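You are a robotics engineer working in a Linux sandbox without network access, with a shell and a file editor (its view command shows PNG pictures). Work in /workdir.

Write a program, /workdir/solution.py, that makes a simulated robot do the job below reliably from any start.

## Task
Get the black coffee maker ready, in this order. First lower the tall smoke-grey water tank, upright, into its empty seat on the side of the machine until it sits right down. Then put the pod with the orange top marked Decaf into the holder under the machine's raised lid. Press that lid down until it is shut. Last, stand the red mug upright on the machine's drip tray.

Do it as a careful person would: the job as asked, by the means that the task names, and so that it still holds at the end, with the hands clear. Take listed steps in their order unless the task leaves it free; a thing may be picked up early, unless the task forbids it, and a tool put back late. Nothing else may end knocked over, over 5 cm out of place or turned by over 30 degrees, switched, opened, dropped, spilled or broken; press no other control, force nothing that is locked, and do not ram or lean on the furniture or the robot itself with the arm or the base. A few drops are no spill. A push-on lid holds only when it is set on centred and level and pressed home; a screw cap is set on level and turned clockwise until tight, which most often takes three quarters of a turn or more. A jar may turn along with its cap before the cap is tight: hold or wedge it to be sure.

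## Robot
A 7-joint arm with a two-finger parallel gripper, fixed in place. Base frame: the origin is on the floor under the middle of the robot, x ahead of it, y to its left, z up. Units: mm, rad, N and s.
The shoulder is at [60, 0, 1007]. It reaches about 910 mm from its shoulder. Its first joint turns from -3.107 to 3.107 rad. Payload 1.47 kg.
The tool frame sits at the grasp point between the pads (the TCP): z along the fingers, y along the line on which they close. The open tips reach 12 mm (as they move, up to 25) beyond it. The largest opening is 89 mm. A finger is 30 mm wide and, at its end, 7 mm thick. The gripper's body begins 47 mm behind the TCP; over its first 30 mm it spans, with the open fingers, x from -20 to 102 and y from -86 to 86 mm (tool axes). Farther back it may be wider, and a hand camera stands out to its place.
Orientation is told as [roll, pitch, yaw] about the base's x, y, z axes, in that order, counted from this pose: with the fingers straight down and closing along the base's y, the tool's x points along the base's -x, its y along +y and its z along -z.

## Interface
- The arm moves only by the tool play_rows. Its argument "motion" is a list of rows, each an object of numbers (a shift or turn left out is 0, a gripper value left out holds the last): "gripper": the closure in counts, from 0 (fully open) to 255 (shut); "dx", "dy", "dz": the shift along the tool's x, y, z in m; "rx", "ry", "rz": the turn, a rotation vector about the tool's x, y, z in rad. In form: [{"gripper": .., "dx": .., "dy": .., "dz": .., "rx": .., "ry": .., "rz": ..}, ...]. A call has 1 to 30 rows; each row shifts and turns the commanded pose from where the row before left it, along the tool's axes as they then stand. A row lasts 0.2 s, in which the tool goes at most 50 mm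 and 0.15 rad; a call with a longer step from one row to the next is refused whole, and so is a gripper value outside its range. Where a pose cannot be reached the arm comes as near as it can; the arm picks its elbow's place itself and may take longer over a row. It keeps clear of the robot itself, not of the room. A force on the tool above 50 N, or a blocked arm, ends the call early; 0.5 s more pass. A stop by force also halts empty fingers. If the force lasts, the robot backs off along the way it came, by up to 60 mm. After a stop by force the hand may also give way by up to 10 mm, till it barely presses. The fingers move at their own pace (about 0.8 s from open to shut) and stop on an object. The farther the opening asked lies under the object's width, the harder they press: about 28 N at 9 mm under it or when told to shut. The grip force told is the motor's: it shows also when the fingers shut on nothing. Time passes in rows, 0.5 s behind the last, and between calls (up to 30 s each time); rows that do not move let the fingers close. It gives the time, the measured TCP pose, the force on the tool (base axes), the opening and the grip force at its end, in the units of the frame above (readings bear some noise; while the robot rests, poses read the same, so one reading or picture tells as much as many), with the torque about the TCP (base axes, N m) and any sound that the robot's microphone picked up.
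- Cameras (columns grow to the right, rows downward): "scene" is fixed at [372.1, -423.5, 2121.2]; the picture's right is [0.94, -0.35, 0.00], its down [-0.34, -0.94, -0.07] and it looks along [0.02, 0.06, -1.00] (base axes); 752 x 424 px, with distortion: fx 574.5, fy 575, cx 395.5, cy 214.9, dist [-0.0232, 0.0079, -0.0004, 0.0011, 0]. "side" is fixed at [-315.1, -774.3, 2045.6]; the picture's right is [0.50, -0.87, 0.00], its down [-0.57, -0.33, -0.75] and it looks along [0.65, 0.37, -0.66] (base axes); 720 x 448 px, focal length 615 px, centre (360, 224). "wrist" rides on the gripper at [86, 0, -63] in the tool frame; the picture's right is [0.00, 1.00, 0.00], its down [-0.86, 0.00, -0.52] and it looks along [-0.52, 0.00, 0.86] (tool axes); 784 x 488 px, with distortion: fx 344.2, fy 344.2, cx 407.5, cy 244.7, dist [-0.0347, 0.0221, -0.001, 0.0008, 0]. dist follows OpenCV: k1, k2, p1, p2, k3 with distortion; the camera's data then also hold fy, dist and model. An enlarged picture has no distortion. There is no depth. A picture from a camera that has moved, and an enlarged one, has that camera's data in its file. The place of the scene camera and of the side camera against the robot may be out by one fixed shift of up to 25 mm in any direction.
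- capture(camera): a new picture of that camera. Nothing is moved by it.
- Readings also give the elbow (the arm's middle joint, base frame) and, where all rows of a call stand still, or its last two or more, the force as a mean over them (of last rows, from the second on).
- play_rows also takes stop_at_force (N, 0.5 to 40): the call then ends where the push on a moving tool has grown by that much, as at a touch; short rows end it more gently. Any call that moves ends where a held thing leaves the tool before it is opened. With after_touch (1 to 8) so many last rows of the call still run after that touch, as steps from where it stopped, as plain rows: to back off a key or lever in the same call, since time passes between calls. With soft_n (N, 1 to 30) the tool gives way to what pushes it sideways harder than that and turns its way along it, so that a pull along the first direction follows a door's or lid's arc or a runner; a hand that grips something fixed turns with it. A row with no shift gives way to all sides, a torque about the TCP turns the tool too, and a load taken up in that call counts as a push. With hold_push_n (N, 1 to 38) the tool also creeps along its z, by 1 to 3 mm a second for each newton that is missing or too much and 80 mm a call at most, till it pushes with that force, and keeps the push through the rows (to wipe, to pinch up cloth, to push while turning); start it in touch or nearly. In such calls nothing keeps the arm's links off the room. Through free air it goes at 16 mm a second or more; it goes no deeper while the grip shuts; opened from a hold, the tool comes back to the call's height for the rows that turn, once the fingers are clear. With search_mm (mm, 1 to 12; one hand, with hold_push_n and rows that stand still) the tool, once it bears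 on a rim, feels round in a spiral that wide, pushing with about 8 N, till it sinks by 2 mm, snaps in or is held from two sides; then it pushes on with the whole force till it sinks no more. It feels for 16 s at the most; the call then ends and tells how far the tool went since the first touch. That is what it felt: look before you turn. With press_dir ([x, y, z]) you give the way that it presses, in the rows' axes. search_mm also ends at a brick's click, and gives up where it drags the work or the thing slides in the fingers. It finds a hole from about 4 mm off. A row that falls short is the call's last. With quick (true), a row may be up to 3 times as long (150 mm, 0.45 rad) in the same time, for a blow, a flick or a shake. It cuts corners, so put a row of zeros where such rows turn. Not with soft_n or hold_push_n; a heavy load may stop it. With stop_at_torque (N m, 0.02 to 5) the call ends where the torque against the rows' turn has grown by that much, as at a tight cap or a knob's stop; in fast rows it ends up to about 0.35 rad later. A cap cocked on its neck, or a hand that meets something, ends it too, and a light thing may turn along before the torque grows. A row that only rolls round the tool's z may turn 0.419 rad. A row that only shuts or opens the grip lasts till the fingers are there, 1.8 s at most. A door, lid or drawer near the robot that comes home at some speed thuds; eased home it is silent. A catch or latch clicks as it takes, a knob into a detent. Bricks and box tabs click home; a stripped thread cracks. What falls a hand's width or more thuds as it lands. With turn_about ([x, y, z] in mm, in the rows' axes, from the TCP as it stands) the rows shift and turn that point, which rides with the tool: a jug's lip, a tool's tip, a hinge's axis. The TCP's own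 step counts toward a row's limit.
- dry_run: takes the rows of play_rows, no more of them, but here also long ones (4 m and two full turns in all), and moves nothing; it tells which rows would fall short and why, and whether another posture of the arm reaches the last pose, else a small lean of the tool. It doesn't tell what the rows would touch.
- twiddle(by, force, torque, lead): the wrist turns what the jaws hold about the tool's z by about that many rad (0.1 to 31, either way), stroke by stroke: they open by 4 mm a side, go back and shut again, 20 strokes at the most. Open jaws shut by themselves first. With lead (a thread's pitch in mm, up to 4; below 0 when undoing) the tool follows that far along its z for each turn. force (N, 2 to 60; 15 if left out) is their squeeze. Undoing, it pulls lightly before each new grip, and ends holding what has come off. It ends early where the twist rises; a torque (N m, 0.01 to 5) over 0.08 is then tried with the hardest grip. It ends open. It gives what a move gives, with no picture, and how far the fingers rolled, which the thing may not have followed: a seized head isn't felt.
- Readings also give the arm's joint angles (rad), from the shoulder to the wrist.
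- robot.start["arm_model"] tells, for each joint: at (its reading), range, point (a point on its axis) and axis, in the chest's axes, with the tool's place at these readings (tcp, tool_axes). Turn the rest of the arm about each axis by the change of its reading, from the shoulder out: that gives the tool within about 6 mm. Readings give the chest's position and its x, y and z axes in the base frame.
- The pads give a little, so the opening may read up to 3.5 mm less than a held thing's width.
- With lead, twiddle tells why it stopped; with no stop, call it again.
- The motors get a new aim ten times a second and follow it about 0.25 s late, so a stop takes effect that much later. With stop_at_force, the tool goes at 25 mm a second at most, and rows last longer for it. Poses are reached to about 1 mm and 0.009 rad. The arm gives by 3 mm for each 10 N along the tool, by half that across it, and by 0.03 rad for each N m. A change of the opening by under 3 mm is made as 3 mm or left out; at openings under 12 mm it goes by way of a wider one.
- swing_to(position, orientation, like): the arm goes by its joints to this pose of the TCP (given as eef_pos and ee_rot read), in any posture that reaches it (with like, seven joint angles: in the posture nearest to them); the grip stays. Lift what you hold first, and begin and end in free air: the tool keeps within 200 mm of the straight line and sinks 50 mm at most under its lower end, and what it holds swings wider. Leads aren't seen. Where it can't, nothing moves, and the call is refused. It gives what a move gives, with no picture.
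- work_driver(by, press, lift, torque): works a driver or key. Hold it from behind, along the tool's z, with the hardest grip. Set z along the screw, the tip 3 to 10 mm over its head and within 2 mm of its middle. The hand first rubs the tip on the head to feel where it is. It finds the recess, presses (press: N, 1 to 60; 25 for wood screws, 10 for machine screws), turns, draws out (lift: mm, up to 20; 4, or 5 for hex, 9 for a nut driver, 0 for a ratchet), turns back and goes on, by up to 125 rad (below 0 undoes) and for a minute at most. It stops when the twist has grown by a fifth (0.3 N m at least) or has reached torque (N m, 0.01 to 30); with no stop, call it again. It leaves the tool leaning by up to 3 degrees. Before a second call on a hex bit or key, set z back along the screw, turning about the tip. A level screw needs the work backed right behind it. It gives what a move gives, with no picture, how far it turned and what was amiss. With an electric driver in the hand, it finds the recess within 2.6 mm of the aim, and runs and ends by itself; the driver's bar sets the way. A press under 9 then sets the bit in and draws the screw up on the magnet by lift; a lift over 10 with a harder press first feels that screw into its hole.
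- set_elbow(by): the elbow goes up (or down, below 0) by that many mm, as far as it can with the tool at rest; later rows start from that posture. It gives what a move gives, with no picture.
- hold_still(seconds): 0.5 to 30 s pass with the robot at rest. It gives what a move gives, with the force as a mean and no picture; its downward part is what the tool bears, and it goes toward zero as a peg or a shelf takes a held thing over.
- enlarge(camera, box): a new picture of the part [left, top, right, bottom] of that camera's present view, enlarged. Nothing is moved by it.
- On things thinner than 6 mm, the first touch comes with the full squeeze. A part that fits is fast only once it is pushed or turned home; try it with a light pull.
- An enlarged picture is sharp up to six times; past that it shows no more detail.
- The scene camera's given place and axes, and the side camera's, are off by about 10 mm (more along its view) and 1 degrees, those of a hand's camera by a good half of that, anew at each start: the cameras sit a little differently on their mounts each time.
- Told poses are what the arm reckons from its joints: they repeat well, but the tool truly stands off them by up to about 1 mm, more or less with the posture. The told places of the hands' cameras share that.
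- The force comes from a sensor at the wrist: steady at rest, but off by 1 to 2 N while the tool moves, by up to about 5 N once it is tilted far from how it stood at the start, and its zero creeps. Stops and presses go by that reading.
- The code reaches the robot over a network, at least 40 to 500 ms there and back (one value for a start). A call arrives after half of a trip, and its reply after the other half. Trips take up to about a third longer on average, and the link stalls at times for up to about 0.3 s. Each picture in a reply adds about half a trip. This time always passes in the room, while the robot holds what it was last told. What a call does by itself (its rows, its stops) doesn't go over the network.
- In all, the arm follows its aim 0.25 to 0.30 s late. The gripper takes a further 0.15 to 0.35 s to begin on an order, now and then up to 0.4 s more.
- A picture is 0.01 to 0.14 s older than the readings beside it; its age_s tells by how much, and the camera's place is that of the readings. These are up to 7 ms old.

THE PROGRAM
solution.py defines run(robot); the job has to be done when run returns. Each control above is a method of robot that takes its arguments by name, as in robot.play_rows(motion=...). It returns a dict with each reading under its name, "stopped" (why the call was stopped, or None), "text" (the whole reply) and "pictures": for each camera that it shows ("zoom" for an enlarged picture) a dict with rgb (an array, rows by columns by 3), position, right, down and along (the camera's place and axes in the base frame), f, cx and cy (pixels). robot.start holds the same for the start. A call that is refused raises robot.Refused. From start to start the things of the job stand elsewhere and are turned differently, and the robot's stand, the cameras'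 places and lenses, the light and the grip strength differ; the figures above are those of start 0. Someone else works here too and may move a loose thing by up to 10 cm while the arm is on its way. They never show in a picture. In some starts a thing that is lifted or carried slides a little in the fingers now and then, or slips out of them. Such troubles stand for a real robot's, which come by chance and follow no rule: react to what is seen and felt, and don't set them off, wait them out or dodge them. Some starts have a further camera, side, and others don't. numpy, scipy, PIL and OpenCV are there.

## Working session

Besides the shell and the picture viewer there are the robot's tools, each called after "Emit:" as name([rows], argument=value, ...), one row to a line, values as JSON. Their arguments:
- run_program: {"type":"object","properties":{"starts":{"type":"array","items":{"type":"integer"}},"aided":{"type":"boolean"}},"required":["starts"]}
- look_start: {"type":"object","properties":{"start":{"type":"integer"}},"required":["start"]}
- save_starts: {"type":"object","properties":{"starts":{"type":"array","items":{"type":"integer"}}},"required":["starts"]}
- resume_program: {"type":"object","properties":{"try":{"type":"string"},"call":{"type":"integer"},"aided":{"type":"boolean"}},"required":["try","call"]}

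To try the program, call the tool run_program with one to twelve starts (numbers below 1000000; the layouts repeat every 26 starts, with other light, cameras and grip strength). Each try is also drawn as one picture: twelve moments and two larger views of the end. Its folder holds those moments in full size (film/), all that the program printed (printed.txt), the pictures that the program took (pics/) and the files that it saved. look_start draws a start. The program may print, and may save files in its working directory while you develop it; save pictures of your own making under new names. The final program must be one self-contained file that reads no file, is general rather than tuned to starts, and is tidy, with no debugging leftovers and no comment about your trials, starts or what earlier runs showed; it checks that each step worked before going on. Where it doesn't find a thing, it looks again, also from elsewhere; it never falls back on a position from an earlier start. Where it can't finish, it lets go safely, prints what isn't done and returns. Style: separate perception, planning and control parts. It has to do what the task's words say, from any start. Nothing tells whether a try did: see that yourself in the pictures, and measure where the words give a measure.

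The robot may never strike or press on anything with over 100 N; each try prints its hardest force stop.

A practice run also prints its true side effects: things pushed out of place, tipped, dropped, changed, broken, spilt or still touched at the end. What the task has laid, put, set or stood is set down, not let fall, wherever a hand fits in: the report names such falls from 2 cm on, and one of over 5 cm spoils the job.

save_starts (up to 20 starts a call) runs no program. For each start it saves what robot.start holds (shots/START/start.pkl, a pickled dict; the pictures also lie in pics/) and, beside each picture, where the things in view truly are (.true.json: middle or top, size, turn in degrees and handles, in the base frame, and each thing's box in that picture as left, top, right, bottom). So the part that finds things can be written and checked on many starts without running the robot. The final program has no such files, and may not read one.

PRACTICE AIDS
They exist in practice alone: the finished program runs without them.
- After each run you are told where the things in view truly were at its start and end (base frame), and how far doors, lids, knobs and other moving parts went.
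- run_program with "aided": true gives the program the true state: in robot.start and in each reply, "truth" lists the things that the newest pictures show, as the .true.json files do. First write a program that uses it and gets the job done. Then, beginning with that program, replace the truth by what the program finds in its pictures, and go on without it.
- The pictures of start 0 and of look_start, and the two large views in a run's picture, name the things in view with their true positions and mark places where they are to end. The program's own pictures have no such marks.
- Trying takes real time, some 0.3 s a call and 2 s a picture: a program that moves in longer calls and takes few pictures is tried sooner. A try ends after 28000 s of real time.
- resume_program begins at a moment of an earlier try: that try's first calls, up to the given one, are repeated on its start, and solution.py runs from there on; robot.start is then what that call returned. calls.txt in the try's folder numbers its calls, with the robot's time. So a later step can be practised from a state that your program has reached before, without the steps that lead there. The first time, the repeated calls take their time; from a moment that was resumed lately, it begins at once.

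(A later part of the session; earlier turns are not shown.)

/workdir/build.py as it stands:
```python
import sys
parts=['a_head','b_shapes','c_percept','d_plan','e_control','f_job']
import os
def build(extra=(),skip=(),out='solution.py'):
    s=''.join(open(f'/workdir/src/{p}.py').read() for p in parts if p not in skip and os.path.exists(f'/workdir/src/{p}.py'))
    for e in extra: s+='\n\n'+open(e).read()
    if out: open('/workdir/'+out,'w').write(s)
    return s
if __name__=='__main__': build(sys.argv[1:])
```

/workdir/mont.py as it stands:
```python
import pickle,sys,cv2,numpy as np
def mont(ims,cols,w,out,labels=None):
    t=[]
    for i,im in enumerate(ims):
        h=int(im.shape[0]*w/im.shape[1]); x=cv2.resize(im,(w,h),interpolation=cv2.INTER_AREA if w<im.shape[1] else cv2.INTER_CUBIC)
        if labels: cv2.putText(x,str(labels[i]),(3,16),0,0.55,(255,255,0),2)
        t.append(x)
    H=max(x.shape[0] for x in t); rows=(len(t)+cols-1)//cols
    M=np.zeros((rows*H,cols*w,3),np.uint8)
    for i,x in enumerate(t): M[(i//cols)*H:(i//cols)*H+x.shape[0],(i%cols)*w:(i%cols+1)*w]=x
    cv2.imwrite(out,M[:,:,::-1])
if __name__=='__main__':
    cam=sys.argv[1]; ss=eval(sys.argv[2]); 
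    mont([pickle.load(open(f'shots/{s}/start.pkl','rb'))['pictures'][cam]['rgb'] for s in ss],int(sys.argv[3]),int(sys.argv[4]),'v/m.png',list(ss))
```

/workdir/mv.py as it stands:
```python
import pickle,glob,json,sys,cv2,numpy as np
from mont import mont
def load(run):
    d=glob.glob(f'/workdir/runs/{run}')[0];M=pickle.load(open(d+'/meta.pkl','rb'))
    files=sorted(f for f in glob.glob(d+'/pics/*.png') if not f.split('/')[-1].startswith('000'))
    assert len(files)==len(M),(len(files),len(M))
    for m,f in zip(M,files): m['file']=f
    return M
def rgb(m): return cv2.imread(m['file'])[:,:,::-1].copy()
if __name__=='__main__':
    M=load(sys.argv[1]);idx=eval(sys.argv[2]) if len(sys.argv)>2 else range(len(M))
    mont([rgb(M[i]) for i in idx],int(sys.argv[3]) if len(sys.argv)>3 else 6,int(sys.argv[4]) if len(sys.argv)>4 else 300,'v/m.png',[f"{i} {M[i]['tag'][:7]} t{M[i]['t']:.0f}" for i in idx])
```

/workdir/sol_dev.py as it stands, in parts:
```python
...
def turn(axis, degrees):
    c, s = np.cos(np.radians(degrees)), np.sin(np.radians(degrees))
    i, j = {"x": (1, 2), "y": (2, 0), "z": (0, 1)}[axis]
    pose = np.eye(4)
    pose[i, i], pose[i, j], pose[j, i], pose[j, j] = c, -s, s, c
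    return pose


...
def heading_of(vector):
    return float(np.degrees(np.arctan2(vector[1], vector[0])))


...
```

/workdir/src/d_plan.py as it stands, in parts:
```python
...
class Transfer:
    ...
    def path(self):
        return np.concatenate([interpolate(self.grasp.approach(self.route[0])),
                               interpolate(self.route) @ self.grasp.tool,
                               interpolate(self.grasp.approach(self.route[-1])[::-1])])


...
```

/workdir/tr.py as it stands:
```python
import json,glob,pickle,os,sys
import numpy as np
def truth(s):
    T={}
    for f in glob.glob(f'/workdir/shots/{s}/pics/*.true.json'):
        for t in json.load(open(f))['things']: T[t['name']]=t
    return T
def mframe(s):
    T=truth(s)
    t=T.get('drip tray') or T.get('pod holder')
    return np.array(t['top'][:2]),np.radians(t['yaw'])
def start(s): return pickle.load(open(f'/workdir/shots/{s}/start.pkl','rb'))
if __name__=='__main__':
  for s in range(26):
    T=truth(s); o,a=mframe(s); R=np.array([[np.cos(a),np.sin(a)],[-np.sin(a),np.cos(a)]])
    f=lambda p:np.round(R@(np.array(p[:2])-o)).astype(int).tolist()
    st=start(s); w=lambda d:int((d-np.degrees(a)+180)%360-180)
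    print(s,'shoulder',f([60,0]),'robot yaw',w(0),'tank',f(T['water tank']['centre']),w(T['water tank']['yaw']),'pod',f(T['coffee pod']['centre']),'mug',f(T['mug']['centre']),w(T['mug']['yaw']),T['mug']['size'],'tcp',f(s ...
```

Emit:
run_program(starts=[44,43,53,55,57,59,60,61,62,63], aided=true)

```text
start 44: the program ran to its end; ended at 302 s after 189 calls; force stops 0; side effects: none; picture: runs/024_start44/film.png
truly, at the start (base frame, mm): water tank middle [337.0, 339.0, 1040.0], turned 84.0 degrees; water tank seat top [312.0, 622.0, 935.0], turned 0.0 degrees; coffee pod middle [713.0, 325.0, 936.0], turned 151.0 degrees; pod holder top [430.0, 465.0, 1130.0], turned 0.0 degrees; pod lid middle [430.0, 487.0, 1240.0], turned to 61.9 degrees (shut 0.0, open 75.0); mug middle [642.0, 458.0, 963.0], turned 37.0 degrees; drip tray top [430.0, 465.0, 935.0], turned 0.0 degrees
truly, at the end (base frame, mm): water tank middle [311.0, 621.0, 1060.0], turned 180.0 degrees; water tank seat top [312.0, 622.0, 935.0], turned 0.0 degrees; coffee pod middle [430.0, 464.0, 1151.0], turned 164.0 degrees; pod holder top [430.0, 465.0, 1130.0], turned 0.0 degrees; pod lid middle [430.0, 461.0, 1189.0], turned to -0.0 degrees (shut 0.0, open 75.0); mug middle [443.0, 467.0, 983.0], turned 45.0 degrees; drip tray top [430.0, 465.0, 935.0], turned 0.0 degrees; pod coffee maker middle [390.0, 555.0, 1062.0], turned 0.0 degrees; small cup button middle [395.0, 605.0, 1212.0], slid to -0.0 (shut 0.0, open 2.0); large cup button middle [465.0, 605.0, 1212.0], slid to -0.0 (shut 0.0, open 2.0); coffee pod middle [633.0, 574.0, 940.0], turned -150.0 degrees; coffee drawer middle [508.0, 547.0, 779.0], slid to 0.0 (shut 0.0, open 444.0); coffee maker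 power button middle [430.0, 665.0, 1212.0], slid to -0.0 (shut 0.0, open 2.0); coffee pod middle [687.0, 574.0, 940.0], turned 90.0 degrees; coffee pod box middle [637.0, 625.0, 1035.0], turned 90.0 degrees; coffee pod middle [633.0, 625.0, 940.0], turned -110.0 degrees
truly, parts that move: pod lid turns from 0 (shut) to 75 (open) degrees: 61.9 at the start, -0 to 61.9 on the way, -0 at the end; large cup button slides from 0 (shut) to 2 (open) mm: -0 at the start, -0 to -0 on the way, -0 at the end; small cup button slides from 0 (shut) to 2 (open) mm: -0 at the start, -0 to -0 on the way, -0 at the end; coffee maker power button slides from 0 (shut) to 2 (open) mm: -0 at the start, -0 to -0 on the way, -0 at the end; radio power button slides from 0 (shut) to 2 (open) mm: -0 at the start, -0 to -0 on the way, -0 at the end; disc tray slides from 0 (shut) to 135 (open) mm: 0 at the start, 0 to 0 on the way, 0 at the end; disc play button slides from 0 (shut) to 2 (open) mm: -0 at the start, -0 to -0 on the way, -0 at the end; chip clip jaw turns from 0 (shut) to 24 (open) degrees: -0 at the start, -0 to -0 on the way, -0 at the end
  swing off [0.37, -1.02, 0.18, 2.38, 0.77, 0.78, -0.67] [1.82, -0.75, -0.32, 1.88, 2.33, -0.98, -2.55] None
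tank:*wall c14 h-6 d40 [ -93. -126.  915.]
tank:wall c7 h90 d40 [-115.  -85.  915.]
  t125.5 in hand tank off by [1.5 2.5 0.1] 1 w 3.1 at [-114.  -85.  932.]
pod:top c9 h76 d18 [ 283.  -140.   914.5]
press 28.8 True -9.3
mug:body c6 h82 d8 [197.6 -17.8 915. ]
The coffee maker is ready.

start 43: the program ran to its end; ended at 316 s after 288 calls; force stops 0; side effects: pod on the floor; picture: runs/024_start43/film.png
truly, at the start (base frame, mm): water tank middle [440.0, -116.0, 1040.0], turned -143.0 degrees; water tank seat top [590.0, 148.0, 935.0], turned -45.0 degrees; coffee pod middle [767.0, -255.0, 936.0], turned 146.0 degrees; pod holder top [562.0, -46.0, 1130.0], turned -45.0 degrees; pod lid middle [577.0, -31.0, 1240.0], turned to 61.9 degrees (shut 0.0, open 75.0); mug middle [677.0, -362.0, 963.0], turned 119.0 degrees; drip tray top [562.0, -46.0, 935.0], turned -45.0 degrees; small cup button middle [636.0, 78.0, 1212.0], slid to -0.0 (shut 0.0, open 2.0); large cup button middle [686.0, 28.0, 1212.0], slid to -0.0 (shut 0.0, open 2.0); whiskey glass middle [530.0, 398.0, 1260.0], turned -49.0 degrees; pod coffee maker middle [598.0, 46.0, 1062.0], turned -45.0 degrees; coffee maker power button middle [704.0, 95.0, 1212.0], slid to -0.0 (shut 0.0, open 2.0); whiskey glass middle [459.0, 471.0, 1260.0], turned -33.0 degrees
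truly, at the end (base frame, mm): water tank middle [588.0, 149.0, 1060.0], turned -45.0 degrees; coffee pod middle [885.0, -885.0, 19.0], turned 6.0 degrees; pod holder top [562.0, -46.0, 1130.0], turned -45.0 degrees; pod lid middle [577.0, -31.0, 1240.0], turned to 61.8 degrees (shut 0.0, open 75.0); mug middle [619.0, -310.0, 963.0], turned 180.0 degrees; drip tray top [562.0, -46.0, 935.0], turned -45.0 degrees; coffee pod middle [783.0, -112.0, 940.0], turned 165.0 degrees; coffee pod middle [821.0, -151.0, 940.0], turned 45.0 degrees; coffee pod box middle [821.0, -79.0, 1035.0], turned 45.0 degrees; large cup button middle [686.0, 28.0, 1212.0], slid to -0.0 (shut 0.0, open 2.0); pod coffee maker middle [598.0, 46.0, 1062.0], turned -45.0 degrees; chip clip jaw middle [907.0, -283.0, 927.0], turned to -0.0 degrees (shut 0.0, open 24.0); chip clip middle [898.0, -277.0, 920.0], turned 55.0 degrees; coffee pod middle [819.0, -76.0, 940.0], turned -155.0 degrees; coffee pod middle [857.0, -115.0, 940.0], turned 85.0 degrees; small cup button middle [636.0, 78.0, 1212.0], slid to -0.0 (shut 0.0, open 2.0)
truly, parts that move: pod lid turns from 0 (shut) to 75 (open) degrees: 61.9 at the start, 61.8 to 61.9 on the way, 61.8 at the end; small cup button slides from 0 (shut) to 2 (open) mm: -0 at the start, -0 to -0 on the way, -0 at the end; large cup button slides from 0 (shut) to 2 (open) mm: -0 at the start, -0 to -0 on the way, -0 at the end; coffee maker power button slides from 0 (shut) to 2 (open) mm: -0 at the start, -0 to -0 on the way, -0 at the end; disc tray slides from 0 (shut) to 135 (open) mm: 0 at the start, 0 to 0 on the way, 0 at the end; radio power button slides from 0 (shut) to 2 (open) mm: -0 at the start, -0 to -0 on the way, -0 at the end;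 chip clip jaw turns from 0 (shut) to 24 (open) degrees: -0 at the start, -0 to -0 on the way, -0 at the end; disc play button slides from 0 (shut) to 2 (open) mm: -0 at the start, -0 to -0 on the way, -0 at the end
  swing off [0.66, -0.99, -0.86, 1.77, 0.12, 1.35, -0.79] [0.25, -0.62, -0.87, 1.74, 0.59, 1.5, -1.14] None
tank:wall c14 h-8 d40 [ -36.8 -135.8  915. ]
  swing off [0.38, -1.29, -0.64, 2.19, -0.15, 1.17, -0.34] [-0.24, -0.9, -0.53, 2.17, 0.5, 1.28, -0.87] None
  t59.5 in hand tank off by [-0.2 -1.2 -3.4] 1 w 3.2 at [-122.3 -150.6  929. ]
  t68.8 in hand tank off by [-1.6  0.1 -5.4] 0 w 3.2 at [-121.6  155.6  964. ]
pod:*top c5 h41 d65 [292.7  -2.8 914.5]
pod:top c8 h90 d15 [  90.5 -140.   914.5]
  t 151.8 STOP stopped in row 3: the held thing left the tool; the commanded pose is now the measured one thud [  -0.3  -93.2 1212.6] 25.2 [-0.3  0.3  0.2]
The move was cut short (stopped in row 3: the held thing left the tool; the commanded pose is now the measured one); taking the pod up again.
  tilt pod 82
pod:*brim c5 h14 d65 [ 322.1 -147.1  915. ]
  tilt pod 82
pod:*brim c3 h60 d45 [ 240.4 -134.4  915. ]
  tilt pod 82
pod:*brim c3 h61 d45 [ 170.2 -134.8  915. ]
  tilt pod 82
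pod:*brim c2 h60 d45 [ 241.1 -135.1  915. ]
  tilt pod 82
pod:*brim c3 h60 d45 [ 170.4 -135.1  915. ]
Stopped: the pod didn't get to its place in 7 tries. Not done: the pod is not in the holder; the lid is not shut; the mug is not on the drip tray.

start 53: the program ran to its end; ended at 222 s after 136 calls; force stops 0; side effects: none; picture: runs/024_start53/film.png
truly, at the start (base frame, mm): water tank middle [220.0, 390.0, 1040.0], turned 0.0 degrees; water tank seat top [212.0, 622.0, 935.0], turned 0.0 degrees; coffee pod middle [326.0, 350.0, 936.0], turned 14.0 degrees; pod holder top [330.0, 465.0, 1130.0], turned 0.0 degrees; pod lid middle [330.0, 487.0, 1240.0], turned to 61.9 degrees (shut 0.0, open 75.0); mug middle [661.0, 367.0, 963.0], turned 105.0 degrees; drip tray top [330.0, 465.0, 935.0], turned 0.0 degrees
truly, at the end (base frame, mm): water tank middle [213.0, 623.0, 1060.0], turned 0.0 degrees; coffee pod middle [331.0, 465.0, 1151.0], turned 3.0 degrees; pod holder top [330.0, 465.0, 1130.0], turned 0.0 degrees; pod lid middle [330.0, 461.0, 1189.0], turned to -0.0 degrees (shut 0.0, open 75.0); mug middle [318.0, 467.0, 983.0], turned 136.0 degrees; drip tray top [330.0, 465.0, 935.0], turned 0.0 degrees; pod coffee maker middle [291.0, 555.0, 1062.0], turned 0.0 degrees; large cup button middle [365.0, 605.0, 1212.0], slid to -0.0 (shut 0.0, open 2.0); small cup button middle [295.0, 605.0, 1212.0], slid to -0.0 (shut 0.0, open 2.0); coffee drawer middle [408.0, 547.0, 779.0], slid to 0.0 (shut 0.0, open 444.0); coffee pod box middle [537.0, 625.0, 1035.0], turned 90.0 degrees; coffee pod middle [533.0, 625.0, 940.0], turned -110.0 degrees; coffee maker power button middle [330.0, 665.0, 1212.0], slid to -0.0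 (shut 0.0, open 2.0); coffee pod middle [587.0, 625.0, 940.0], turned 130.0 degrees; coffee pod middle [533.0, 676.0, 940.0], turned -70.0 degrees; coffee pod middle [587.0, 676.0, 940.0], turned 170.0 degrees
truly, parts that move: pod lid turns from 0 (shut) to 75 (open) degrees: 61.9 at the start, -0 to 61.9 on the way, -0 at the end; large cup button slides from 0 (shut) to 2 (open) mm: -0 at the start, -0 to -0 on the way, -0 at the end; small cup button slides from 0 (shut) to 2 (open) mm: -0 at the start, -0 to -0 on the way, -0 at the end; coffee maker power button slides from 0 (shut) to 2 (open) mm: -0 at the start, -0 to -0 on the way, -0 at the end; disc tray slides from 0 (shut) to 135 (open) mm: 0 at the start, 0 to 0 on the way, 0 at the end; radio power button slides from 0 (shut) to 2 (open) mm: -0 at the start, -0 to -0 on the way, -0 at the end; coffee drawer slides from 0 (shut) to 444 (open) mm: 0 at the start, 0 to 0 on the way, 0 at the end; disc play button slides from 0 (shut) to 2 (open) mm: -0 at the start, -0 to -0 on the way, -0 at the end
tank:wall c8 h90 d40 [-110.  -75.  915.]
pod:top c9 h104 d18 [  -4.  -115.   914.5]
press 20.5 True -6.9
mug:body c6 h75 d8 [ 335.7 -115.4  915. ]
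The coffee maker is ready.

start 55: the program ran to its end; ended at 214 s after 166 calls; force stops 0; side effects: none; picture: runs/024_start55/film.png
truly, at the start (base frame, mm): water tank middle [163.0, 502.0, 1040.0], turned 45.0 degrees; water tank seat top [-7.0, 660.0, 935.0], turned 45.0 degrees; coffee pod middle [457.0, 682.0, 936.0], turned 36.0 degrees; pod holder top [187.0, 633.0, 1130.0], turned 45.0 degrees; pod lid middle [172.0, 648.0, 1240.0], turned to 61.9 degrees (shut 0.0, open 75.0); mug middle [335.0, 728.0, 963.0], turned -176.0 degrees; drip tray top [187.0, 633.0, 935.0], turned 45.0 degrees
truly, at the end (base frame, mm): water tank middle [-6.0, 659.0, 1060.0], turned 45.0 degrees; coffee pod middle [187.0, 632.0, 1151.0], turned 61.0 degrees; pod holder top [187.0, 633.0, 1130.0], turned 45.0 degrees; pod lid middle [190.0, 630.0, 1189.0], turned to -0.0 degrees (shut 0.0, open 75.0); mug middle [177.0, 622.0, 983.0], turned -164.0 degrees; drip tray top [187.0, 633.0, 935.0], turned 45.0 degrees; pod coffee maker middle [96.0, 669.0, 1062.0], turned 45.0 degrees; large cup button middle [113.0, 757.0, 1212.0], slid to -0.0 (shut 0.0, open 2.0); small cup button middle [64.0, 707.0, 1212.0], slid to -0.0 (shut 0.0, open 2.0); coffee pod middle [254.0, 853.0, 940.0], turned -105.0 degrees; coffee drawer middle [184.0, 746.0, 779.0], slid to 0.0 (shut 0.0, open 444.0); coffee pod middle [292.0, 892.0, 940.0], turned 135.0 degrees; coffee maker power button middle [46.0, 774.0, 1212.0], slid to -0.0 (shut 0.0, open 2.0); coffee pod box middle [220.0, 892.0, 1035.0], turned 135.0 degrees; coffee pod middle [218.0, 890.0, 940.0], turned -65.0 degrees; coffee pod middle [256.0, 928.0, 940.0], turned 175.0 degrees
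truly, parts that move: pod lid turns from 0 (shut) to 75 (open) degrees: 61.9 at the start, -0 to 61.9 on the way, -0 at the end; small cup button slides from 0 (shut) to 2 (open) mm: -0 at the start, -0 to -0 on the way, -0 at the end; large cup button slides from 0 (shut) to 2 (open) mm: -0 at the start, -0 to -0 on the way, -0 at the end; coffee maker power button slides from 0 (shut) to 2 (open) mm: -0 at the start, -0 to -0 on the way, -0 at the end; disc tray slides from 0 (shut) to 135 (open) mm: 0 at the start, 0 to 0 on the way, 0 at the end; radio power button slides from 0 (shut) to 2 (open) mm: -0 at the start, -0 to -0 on the way, -0 at the end; chip clip jaw turns from 0 (shut) to 24 (open) degrees: -0 at the start, -0 to -0 on the way, -0 at the end; coffee drawer slides from 0 (shut) to 444 (open) mm: 0 at the start, 0 to 0 on the way, 0 at the end
tank:wall c9 h90 d40 [-109.6  -75.7  915. ]
  t 38.7 STOP stopped in row 5: the held thing left the tool; the commanded pose is now the measured one None [-154.1  -39.6 1214.5] 0.0 [-0.2  0.1 -1.2]
The move was cut short (stopped in row 5: the held thing left the tool; the commanded pose is now the measured one); taking the tank up again.
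tank:wall c8 h81 d40 [-135.1  -72.8  915. ]
  t67.8 in hand tank off by [-0.4 -1.7 -5.5] 0 w 3.2 at [-122.3  -74.2  926. ]
pod:top c8 h66 d18 [ 225.6 -156.3  914.5]
press 33.7 True -8.6
mug:body c6 h79 d8 [185.4 -49.3 915. ]
The coffee maker is ready.

start 57: the program ran to its end; ended at 214 s after 173 calls; force stops 0; side effects: none; picture: runs/024_start57/film.png
truly, at the start (base frame, mm): water tank middle [420.0, 290.0, 1040.0], turned 0.0 degrees; water tank seat top [412.0, 522.0, 935.0], turned 0.0 degrees; coffee pod middle [657.0, 359.0, 936.0], turned -56.0 degrees; pod holder top [530.0, 365.0, 1130.0], turned 0.0 degrees; pod lid middle [530.0, 387.0, 1240.0], turned to 61.9 degrees (shut 0.0, open 75.0); mug middle [908.0, 275.0, 963.0], turned 29.0 degrees; drip tray top [530.0, 365.0, 935.0], turned 0.0 degrees
truly, at the end (base frame, mm): water tank middle [412.0, 522.0, 1060.0], turned 0.0 degrees; coffee pod middle [529.0, 364.0, 1151.0], turned -51.0 degrees; pod holder top [530.0, 365.0, 1130.0], turned 0.0 degrees; pod lid middle [530.0, 361.0, 1189.0], turned to -0.0 degrees (shut 0.0, open 75.0); mug middle [543.0, 366.0, 983.0], turned 43.0 degrees; drip tray top [530.0, 365.0, 935.0], turned 0.0 degrees; pod coffee maker middle [490.0, 455.0, 1062.0], turned 0.0 degrees; small cup button middle [495.0, 505.0, 1212.0], slid to -0.0 (shut 0.0, open 2.0); large cup button middle [565.0, 505.0, 1212.0], slid to -0.0 (shut 0.0, open 2.0); coffee pod middle [733.0, 474.0, 940.0], turned -150.0 degrees; coffee drawer middle [608.0, 447.0, 779.0], slid to 0.0 (shut 0.0, open 444.0); coffee maker power button middle [530.0, 565.0, 1212.0], slid to -0.0 (shut 0.0, open 2.0); coffee pod middle [787.0, 474.0, 940.0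], turned 90.0 degrees; coffee pod middle [733.0, 525.0, 940.0], turned -110.0 degrees; coffee pod box middle [737.0, 525.0, 1035.0], turned 90.0 degrees; coffee pod middle [787.0, 525.0, 940.0], turned 130.0 degrees
truly, parts that move: pod lid turns from 0 (shut) to 75 (open) degrees: 61.9 at the start, -0 to 61.9 on the way, -0 at the end; large cup button slides from 0 (shut) to 2 (open) mm: -0 at the start, -0 to -0 on the way, -0 at the end; small cup button slides from 0 (shut) to 2 (open) mm: -0 at the start, -0 to -0 on the way, -0 at the end; coffee maker power button slides from 0 (shut) to 2 (open) mm: -0 at the start, -0 to -0 on the way, -0 at the end; disc tray slides from 0 (shut) to 135 (open) mm: 0 at the start, 0 to 0 on the way, 0 at the end; radio power button slides from 0 (shut) to 2 (open) mm: -0 at the start, -0 to -0 on the way, -0 at the end; disc play button slides from 0 (shut) to 2 (open) mm: -0 at the start, -0 to -0 on the way, -0 at the end; left dish cabinet door turns from 0 (shut) to 100 (open) degrees: 0 at the start, 0 to 0 on the way, 0 at the end
tank:wall c8 h90 d40 [-110.  -75.  915.]
  t40.2 in hand tank off by [-2.4 -1.1 -1.2] 1 w 3.2 at [-122.  -76.  931.]
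pod:top c8 h79 d18 [127.   -6.  914.5]
press 26.6 True -7.1
mug:*body c4 h44 d14 [362.3 -98.7 915. ]
  t166.8 in hand mug off by [-1.8 -2.2 -3.2] 3 w 81.3 at [ 169.  -138.4  919. ]
  t171.8 in hand mug off by [-1.8 -2.1 -0.2] 7 w 80.5 at [ 168.9 -137.2  916. ]
  t178.1 mug off by [-1.2 -0.8 -1. ] 6 tool [  98.2 -258.9 1042.7]
mug:body c5 h81 d8 [ 167.7 -138.   915. ]
  t201.2 in hand mug off by [-1.1  1.   0.3] 2 w 79.1 at [  -0.2 -124.3  942. ]
The coffee maker is ready.

start 59: the program ran to its end; ended at 203 s after 154 calls; force stops 0; side effects: none; picture: runs/024_start59/film.png
truly, at the start (base frame, mm): water tank middle [320.0, 390.0, 1040.0], turned 0.0 degrees; water tank seat top [312.0, 622.0, 935.0], turned 0.0 degrees; coffee pod middle [523.0, 318.0, 936.0], turned -107.0 degrees; pod holder top [430.0, 465.0, 1130.0], turned 0.0 degrees; pod lid middle [430.0, 487.0, 1240.0], turned to 61.9 degrees (shut 0.0, open 75.0); mug middle [700.0, 331.0, 963.0], turned 109.0 degrees; drip tray top [430.0, 465.0, 935.0], turned 0.0 degrees
truly, at the end (base frame, mm): water tank middle [312.0, 621.0, 1060.0], turned 0.0 degrees; coffee pod middle [430.0, 464.0, 1151.0], turned -101.0 degrees; pod holder top [430.0, 465.0, 1130.0], turned 0.0 degrees; pod lid middle [430.0, 461.0, 1189.0], turned to -0.0 degrees (shut 0.0, open 75.0); mug middle [417.0, 467.0, 983.0], turned 135.0 degrees; drip tray top [430.0, 465.0, 935.0], turned 0.0 degrees; pod coffee maker middle [391.0, 555.0, 1062.0], turned 0.0 degrees; coffee pod middle [633.0, 574.0, 940.0], turned -150.0 degrees; large cup button middle [465.0, 605.0, 1212.0], slid to -0.0 (shut 0.0, open 2.0); small cup button middle [395.0, 605.0, 1212.0], slid to -0.0 (shut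 0.0, open 2.0); coffee pod middle [687.0, 574.0, 940.0], turned 90.0 degrees; coffee drawer middle [508.0, 547.0, 779.0], slid to 0.0 (shut 0.0, open 444.0); coffee pod box middle [637.0, 625.0, 1035.0], turned 90.0 degrees; coffee pod middle [633.0, 625.0, 940.0], turned -110.0 degrees; coffee maker power button middle [430.0, 665.0, 1212.0], slid to -0.0 (shut 0.0, open 2.0); coffee pod middle [687.0, 625.0, 940.0], turned 130.0 degrees
truly, parts that move: pod lid turns from 0 (shut) to 75 (open) degrees: 61.9 at the start, -0 to 61.9 on the way, -0 at the end; large cup button slides from 0 (shut) to 2 (open) mm: -0 at the start, -0 to -0 on the way, -0 at the end; small cup button slides from 0 (shut) to 2 (open) mm: -0 at the start, -0 to -0 on the way, -0 at the end; coffee maker power button slides from 0 (shut) to 2 (open) mm: -0 at the start, -0 to -0 on the way, -0 at the end; radio power button slides from 0 (shut) to 2 (open) mm: -0 at the start, -0 to -0 on the way, -0 at the end; disc play button slides from 0 (shut) to 2 (open) mm: -0 at the start, -0 to -0 on the way, -0 at the end; disc tray slides from 0 (shut) to 135 (open) mm: 0 at the start, 0 to 0 on the way, 0 at the end; coffee drawer slides from 0 (shut) to 444 (open) mm: 0 at the start, 0 to 0 on the way, 0 at the end
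  swing off [0.37, -1.02, 0.18, 2.38, 0.77, 0.78, -0.67] [1.84, -0.75, -0.32, 1.88, 2.3, -0.99, -2.53] None
tank:wall c8 h90 d40 [-110.  -75.  915.]
pod:top c8 h88 d18 [  93.  -147.   914.5]
press 24.0 True -7.3
mug:body c5 h79 d8 [ 275.9 -151.   915. ]
  t166.1 mug off by [ 3.4 95.8  0. ] 2 tool [ 256.4 -249.  1008.9]
The mug is 96 mm and 2 degrees off; taking the mug up again.
mug:body c5 h77 d8 [279.3 -55.2 915. ]
The coffee maker is ready.

start 60: the program ran to its end; ended at 208 s after 155 calls; force stops 0; side effects: none; picture: runs/024_start60/film.png
truly, at the start (base frame, mm): water tank middle [440.0, -270.0, 1040.0], turned -90.0 degrees; water tank seat top [672.0, -262.0, 935.0], turned -90.0 degrees; coffee pod middle [482.0, -531.0, 936.0], turned -123.0 degrees; pod holder top [515.0, -380.0, 1130.0], turned -90.0 degrees; pod lid middle [537.0, -380.0, 1240.0], turned to 61.9 degrees (shut 0.0, open 75.0); mug middle [389.0, -677.0, 963.0], turned 152.0 degrees; drip tray top [515.0, -380.0, 935.0], turned -90.0 degrees
truly, at the end (base frame, mm): water tank middle [672.0, -261.0, 1060.0], turned -90.0 degrees; coffee pod middle [515.0, -381.0, 1151.0], turned -120.0 degrees; pod lid middle [511.0, -380.0, 1189.0], turned to -0.0 degrees (shut 0.0, open 75.0); mug middle [494.0, -381.0, 983.0], turned -180.0 degrees; drip tray top [515.0, -380.0, 935.0], turned -90.0 degrees; pod coffee maker middle [605.0, -341.0, 1062.0], turned -90.0 degrees; small cup button middle [655.0, -345.0, 1212.0], slid to -0.0 (shut 0.0, open 2.0); large cup button middle [655.0, -415.0, 1212.0], slid to -0.0 (shut 0.0, open 2.0); coffee drawer middle [597.0, -458.0, 779.0], slid to 0.0 (shut 0.0, open 444.0); coffee maker power button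 middle [715.0, -380.0, 1212.0], slid to -0.0 (shut 0.0, open 2.0); coffee pod box middle [675.0, -587.0, 1035.0], turned 0.0 degrees; coffee pod middle [675.0, -583.0, 940.0], turned 160.0 degrees
truly, parts that move: pod lid turns from 0 (shut) to 75 (open) degrees: 61.9 at the start, 0 to 61.9 on the way, -0 at the end; small cup button slides from 0 (shut) to 2 (open) mm: -0 at the start, -0 to -0 on the way, -0 at the end; large cup button slides from 0 (shut) to 2 (open) mm: -0 at the start, -0 to -0 on the way, -0 at the end; coffee maker power button slides from 0 (shut) to 2 (open) mm: -0 at the start, -0 to -0 on the way, -0 at the end; disc tray slides from 0 (shut) to 135 (open) mm: 0 at the start, 0 to 0 on the way, 0 at the end; radio power button slides from 0 (shut) to 2 (open) mm: -0 at the start, -0 to -0 on the way, -0 at the end; disc play button slides from 0 (shut) to 2 (open) mm: -0 at the start, -0 to -0 on the way, -0 at the end; next track button slides from 0 (shut) to 2 (open) mm: -0 at the start, -0 to -0 on the way, -0 at the end
tank:wall c8 h90 d40 [-110.  -75.  915.]
  t60.7 in hand tank off by [-3.3 -0.1 -1.3] 0 w 3.1 at [-124.  -74.  931.]
pod:top c8 h87 d18 [151.  -33.  914.5]
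press 29.1 True -7.9
mug:handle c4 h62 d30 [ 305.5 -110.1  915. ]
The coffee maker is ready.

start 61: the program ran to its end; ended at 196 s after 148 calls; force stops 0; side effects: none; picture: runs/024_start61/film.png
truly, at the start (base frame, mm): water tank middle [120.0, 490.0, 1040.0], turned 0.0 degrees; water tank seat top [112.0, 722.0, 935.0], turned 0.0 degrees; coffee pod middle [239.0, 434.0, 936.0], turned -161.0 degrees; pod lid middle [230.0, 587.0, 1240.0], turned to 61.9 degrees (shut 0.0, open 75.0); mug middle [458.0, 550.0, 963.0], turned -100.0 degrees; drip tray top [230.0, 565.0, 935.0], turned 0.0 degrees
truly, at the end (base frame, mm): water tank middle [111.0, 723.0, 1060.0], turned 0.0 degrees; coffee pod middle [230.0, 564.0, 1151.0], turned -180.0 degrees; pod lid middle [230.0, 561.0, 1189.0], turned to -0.0 degrees (shut 0.0, open 75.0); mug middle [236.0, 543.0, 983.0], turned -75.0 degrees; drip tray top [230.0, 565.0, 935.0], turned 0.0 degrees; pod coffee maker middle [191.0, 655.0, 1062.0], turned 0.0 degrees; coffee pod middle [433.0, 674.0, 940.0], turned -150.0 degrees; large cup button middle [265.0, 705.0, 1212.0], slid to -0.0 (shut 0.0, open 2.0); small cup button middle [195.0, 705.0, 1212.0], slid to -0.0 (shut 0.0, open 2.0); coffee pod middle [487.0, 674.0, 940.0], turned 90.0 degrees; coffee drawer middle [308.0, 647.0, 779.0], slid to 0.0 (shut 0.0, open 444.0); coffee pod box middle [437.0, 725.0, 1035.0], turned 90.0 degrees; coffee pod middle [433.0, 725.0, 940.0], turned -110.0 degrees; coffee maker power button middle [230.0, 765.0, 1212.0], slid to -0.0 (shut 0.0, open 2.0); coffee pod middle [487.0, 725.0, 940.0], turned 130.0 degrees; coffee pod middle [433.0, 776.0, 940.0], turned -70.0 degrees
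truly, parts that move: pod lid turns from 0 (shut) to 75 (open) degrees: 61.9 at the start, -0 to 61.9 on the way, -0 at the end; large cup button slides from 0 (shut) to 2 (open) mm: -0 at the start, -0 to -0 on the way, -0 at the end; small cup button slides from 0 (shut) to 2 (open) mm: -0 at the start, -0 to -0 on the way, -0 at the end; coffee maker power button slides from 0 (shut) to 2 (open) mm: -0 at the start, -0 to -0 on the way, -0 at the end; disc tray slides from 0 (shut) to 135 (open) mm: 0 at the start, 0 to 0 on the way, 0 at the end; radio power button slides from 0 (shut) to 2 (open) mm: -0 at the start, -0 to -0 on the way, -0 at the end; disc play button slides from 0 (shut) to 2 (open) mm: -0 at the start, -0 to -0 on the way, -0 at the end; next track button slides from 0 (shut) to 2 (open) mm: -0 at the start, -0 to -0 on the way, -0 at the end
tank:wall c14 h90 d40 [-110.  -75.  915.]
  t48.5 in hand tank off by [ 1.2 -0.1 -5. ] 0 w 3.1 at [-121.  156.  965.]
pod:top c9 h109 d18 [   9.  -131.   914.5]
press 22.8 True -7.2
mug:handle c5 h80 d30 [231.1   2.7 915. ]
The coffee maker is ready.

start 62: the program ran to its end; ended at 170 s after 134 calls; force stops 0; side effects: none; picture: runs/024_start62/film.png
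truly, at the start (base frame, mm): water tank middle [320.0, 290.0, 1040.0], turned 0.0 degrees; water tank seat top [312.0, 522.0, 935.0], turned 0.0 degrees; coffee pod middle [468.0, 247.0, 936.0], turned 38.0 degrees; pod lid middle [430.0, 387.0, 1240.0], turned to 61.9 degrees (shut 0.0, open 75.0); mug middle [813.0, 227.0, 963.0], turned 1.0 degrees; drip tray top [430.0, 365.0, 935.0], turned 0.0 degrees
truly, at the end (base frame, mm): water tank middle [310.0, 521.0, 1060.0], turned 0.0 degrees; coffee pod middle [429.0, 365.0, 1151.0], turned 45.0 degrees; pod holder top [430.0, 365.0, 1130.0], turned 0.0 degrees; pod lid middle [430.0, 361.0, 1189.0], turned to -0.0 degrees (shut 0.0, open 75.0); mug middle [442.0, 367.0, 983.0], turned 49.0 degrees; drip tray top [430.0, 365.0, 935.0], turned 0.0 degrees; pod coffee maker middle [391.0, 455.0, 1062.0], turned 0.0 degrees; small cup button middle [395.0, 505.0, 1212.0], slid to -0.0 (shut 0.0, open 2.0); large cup button middle [465.0, 505.0, 1212.0], slid to -0.0 (shut 0.0, open 2.0); coffee pod middle [633.0, 474.0, 940.0], turned -150.0 degrees; coffee drawer middle [508.0, 447.0, 779.0], slid to 0.0 (shut 0.0, open 444.0); coffee maker power button middle [430.0, 565.0, 1212.0], slid to -0.0 (shut 0.0, open 2.0); coffee pod middle [687.0, 474.0, 940.0], turned 90.0 degrees; coffee pod box middle [637.0, 525.0, 1035.0], turned 90.0 degrees; coffee pod middle [633.0, 525.0, 940.0], turned -110.0 degrees; coffee pod middle [687.0, 525.0, 940.0], turned 130.0 degrees
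truly, parts that move: pod lid turns from 0 (shut) to 75 (open) degrees: 61.9 at the start, -0 to 61.9 on the way, -0 at the end; large cup button slides from 0 (shut) to 2 (open) mm: -0 at the start, -0 to -0 on the way, -0 at the end; small cup button slides from 0 (shut) to 2 (open) mm: -0 at the start, -0 to -0 on the way, -0 at the end; coffee maker power button slides from 0 (shut) to 2 (open) mm: -0 at the start, -0 to -0 on the way, -0 at the end; disc tray slides from 0 (shut) to 135 (open) mm: 0 at the start, 0 to 0 on the way, 0 at the end; radio power button slides from 0 (shut) to 2 (open) mm: -0 at the start, -0 to -0 on the way, -0 at the end; coffee drawer slides from 0 (shut) to 444 (open) mm: 0 at the start, 0 to 0 on the way, 0 at the end; disc play button slides from 0 (shut) to 2 (open) mm: -0 at the start, -0 to -0 on the way, -0 at the end
tank:wall c7 h90 d40 [-110.  -75.  915.]
  t42.5 in hand tank off by [ 0.3  0.1 -5.9] 0 w 3.1 at [-122.  157.  963.]
pod:top c8 h83 d18 [  38.  -118.   914.5]
press 34.7 True -6.7
mug:body c6 h46 d8 [ 365.  -138.3  915. ]
  t156.1 in hand mug off by [ 0.2 -1.6  0.1] 4 w 79.6 at [   0.2 -138.6  925. ]
  t157.9 in hand mug off by [ 0.2 -1.   0.6] 5 w 79.6 at [   0.4 -125.8  943. ]
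  t160.5 in hand mug off by [-0.4  0.9 -0.3] 4 w 79.6 at [ -0.8  -9.6 941. ]
  t163.6 in hand mug off by [-0.1  0.6 -0.4] 4 w 79.6 at [  0.2 -11.6 935. ]
  t169.7 mug off by [0. 0. 0.] 4 tool [  -0.3 -155.5 1061.4]
The coffee maker is ready.

start 63: the program ran to its end; ended at 270 s after 190 calls; force stops 0; side effects: none; picture: runs/024_start63/film.png
truly, at the start (base frame, mm): water tank middle [320.0, 390.0, 1040.0], turned 0.0 degrees; water tank seat top [312.0, 622.0, 935.0], turned 0.0 degrees; coffee pod middle [591.0, 304.0, 936.0], turned 90.0 degrees; pod holder top [430.0, 465.0, 1130.0], turned 0.0 degrees; pod lid middle [430.0, 487.0, 1240.0], turned to 61.9 degrees (shut 0.0, open 75.0); mug middle [717.0, 406.0, 963.0], turned -72.0 degrees; drip tray top [430.0, 465.0, 935.0], turned 0.0 degrees
truly, at the end (base frame, mm): water tank middle [312.0, 623.0, 1060.0], turned 0.0 degrees; coffee pod middle [431.0, 464.0, 1151.0], turned 91.0 degrees; pod holder top [430.0, 465.0, 1130.0], turned 0.0 degrees; pod lid middle [430.0, 461.0, 1189.0], turned to -0.0 degrees (shut 0.0, open 75.0); mug middle [435.0, 444.0, 983.0], turned -75.0 degrees; drip tray top [430.0, 465.0, 935.0], turned 0.0 degrees; pod coffee maker middle [391.0, 555.0, 1062.0], turned 0.0 degrees; large cup button middle [465.0, 605.0, 1212.0], slid to -0.0 (shut 0.0, open 2.0); small cup button middle [395.0, 605.0, 1212.0], slid to -0.0 (shut 0.0, open 2.0); coffee drawer middle [508.0, 547.0, 779.0], slid to 0.0 (shut 0.0, open 444.0); coffee pod box middle [637.0, 625.0, 1035.0], turned 90.0 degrees; coffee pod middle [633.0, 625.0, 940.0], turned -110.0 degrees; coffee maker power button middle [430.0, 665.0, 1212.0], slid to -0.0 (shut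 0.0, open 2.0); coffee pod middle [687.0, 625.0, 940.0], turned 130.0 degrees; coffee pod middle [633.0, 676.0, 940.0], turned -70.0 degrees
truly, parts that move: pod lid turns from 0 (shut) to 75 (open) degrees: 61.9 at the start, -0 to 61.9 on the way, -0 at the end; large cup button slides from 0 (shut) to 2 (open) mm: -0 at the start, -0 to -0 on the way, -0 at the end; small cup button slides from 0 (shut) to 2 (open) mm: -0 at the start, -0 to -0 on the way, -0 at the end; coffee maker power button slides from 0 (shut) to 2 (open) mm: -0 at the start, -0 to -0 on the way, -0 at the end; radio power button slides from 0 (shut) to 2 (open) mm: -0 at the start, -0 to -0 on the way, -0 at the end; disc tray slides from 0 (shut) to 135 (open) mm: 0 at the start, 0 to 0 on the way, 0 at the end; disc play button slides from 0 (shut) to 2 (open) mm: -0 at the start, -0 to -0 on the way, -0 at the end; coffee drawer slides from 0 (shut) to 444 (open) mm: 0 at the start, 0 to 0 on the way, 0 at the end
  swing off [0.37, -1.02, 0.18, 2.38, 0.77, 0.78, -0.67] [1.83, -0.75, -0.32, 1.88, 2.31, -0.98, -2.54] None
tank:wall c8 h90 d40 [-110.  -75.  915.]
pod:top c8 h90 d18 [ 161.  -161.   914.5]
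press 35.1 True -8.5
mug:*brim c6 h78 d45 [281.4 -41.9 915. ]
mug:handle c5 h61 d30 [ 240.7 -134.3  915. ]
The coffee maker is ready.
```

```bash
cd /workdir
cat > /tmp/a.py <<'E'
import sys;sys.path.insert(0,'/workdir')
from t4 import *
import mv
np.set_printoptions(precision=1)
for run in sorted(glob.glob('runs/02[124]*')):
    M=mv.load(run[5:]);out=[]
    for i,m in enumerate(M):
        if m['tag']=='in_hand' and 40<m['w']<50:
            T=m['true']@m['tool'];P=m['T']['pod'];h=turn('z',-heading_of(T[:,2]))
            out.append(f"{i}:{(h[:3,:3]@(P[:3,3]-T[:3,3])).round(0).astype(int)}t{m['T']['pod_tilt']}w{m['w']}".replace('  ',' '))
    print(run[5:],*out)
E
OMP_NUM_THREADS=1 python3 /tmp/a.py | cut -c1-330; grep -n "14[0-9]\.\|15[0-3]\." runs/024_start43/calls.txt | cut -d: -f2 | tr '\n' ';'
```

```text
021_start30 21:[ 12  0 -50]t0w45.6 22:[ 11  0 -50]t0w45.6 23:[ 12  0 -50]t0w45.6 24:[ 11  0 -50]t0w45.6
022_start26 21:[ 12  0 -49]t0w45.9 22:[ 12  0 -50]t0w45.9 23:[ 12  0 -50]t0w45.9 24:[ 12  0 -50]t0w45.9
022_start28 21:[ 12  0 -50]t0w46.0 22:[ 12  0 -50]t0w46.0 23:[ 12  0 -50]t0w46.0 24:[ 12  0 -49]t0w46.0
022_start32 38:[ 11  0 -50]t0w44.7 39:[ 11  0 -50]t0w44.7 40:[ 11  0 -50]t0w44.7 41:[ 11  0 -50]t0w44.7
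022_start43
022_start44
022_start49 21:[ 13 -1 -49]t0w46.9 22:[ 13  0 -48]t0w46.9 23:[ 12  0 -49]t0w46.9 24:[ 13  0 -49]t0w46.9
024_start43 24:[ 5  0 -52]t0w45.6 25:[ 5  0 -52]t0w45.6 26:[ 5  0 -52]t0w44.8 33:[ 11  0 -50]t0w45.6 34:[ 11  0 -49]t0w45.6 35:[ 12  0 -49]t0w45.6
024_start44 33:[ 11 -1 -50]t0w44.7 34:[ 12  0 -50]t0w44.7 35:[ 11  0 -51]t0w44.7 36:[ 12  0 -51]t0w44.7 37:[ 12  1 -50]t0w44.7
024_start53 22:[ 12  0 -50]t0w46.8 23:[ 11  1 -50]t0w46.8 24:[ 12  0 -51]t0w46.8 25:[ 11  0 -50]t2w46.3 26:[ 11  1 -50]t1w46.3
024_start55 29:[ 13  0 -50]t0w44.8 30:[ 12  0 -49]t0w44.8 31:[ 13  0 -50]t0w44.8 32:[ 12  0 -50]t0w44.8 33:[ 12  0 -49]t0w44.8
024_start57 22:[ 13  0 -49]t0w45.9 23:[ 13  0 -50]t1w45.6 24:[ 12 -1 -49]t1w45.6 25:[ 12 -1 -50]t1w45.1 26:[ 12  0 -50]t1w45.1
024_start59 22:[ 11  0 -50]t0w46.8 23:[ 11 -1 -50]t2w46.4 24:[ 11  0 -50]t2w46.4 25:[ 11  0 -50]t1w46.4 26:[ 11  0 -49]t0w46.4
024_start60 22:[ 12  0 -50]t0w46.3 23:[ 12  1 -51]t0w46.3 24:[ 13  0 -51]t0w46.3 25:[ 12  0 -50]t0w46.3 26:[ 12  1 -50]t0w46.3
024_start61 22:[ 11  0 -51]t0w46.9 23:[ 12  0 -50]t0w46.9 24:[ 11  0 -50]t0w46.9 25:[ 11 -1 -50]t0w46.9 26:[ 11  0 -50]t0w46.9
024_start62 22:[ 12  0 -50]t0w45.9 23:[ 12  1 -50]t0w45.9 24:[ 12  0 -51]t0w45.9 25:[ 12  0 -51]t0w45.9 26:[ 13  0 -50]t0w45.9
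024_start63 22:[ 12  0 -50]t0w44.5 23:[ 12  0 -50]t0w44.5 24:[ 12  0 -50]t0w44.5 25:[ 12  1 -50]t0w44.5 26:[ 11  0 -50]t0w44.5
121 140.5 s play_rows;122 140.6 s capture;123 141.7 s hold_still;124 143.6 s play_rows;125 144.6 s play_rows;126 144.6 s capture;127 146.7 s play_rows;128 146.7 s capture;129 150.8 s play_rows;130 150.8 s capture;131 151.8 s play_rows;132 153.6 s play_rows;
```

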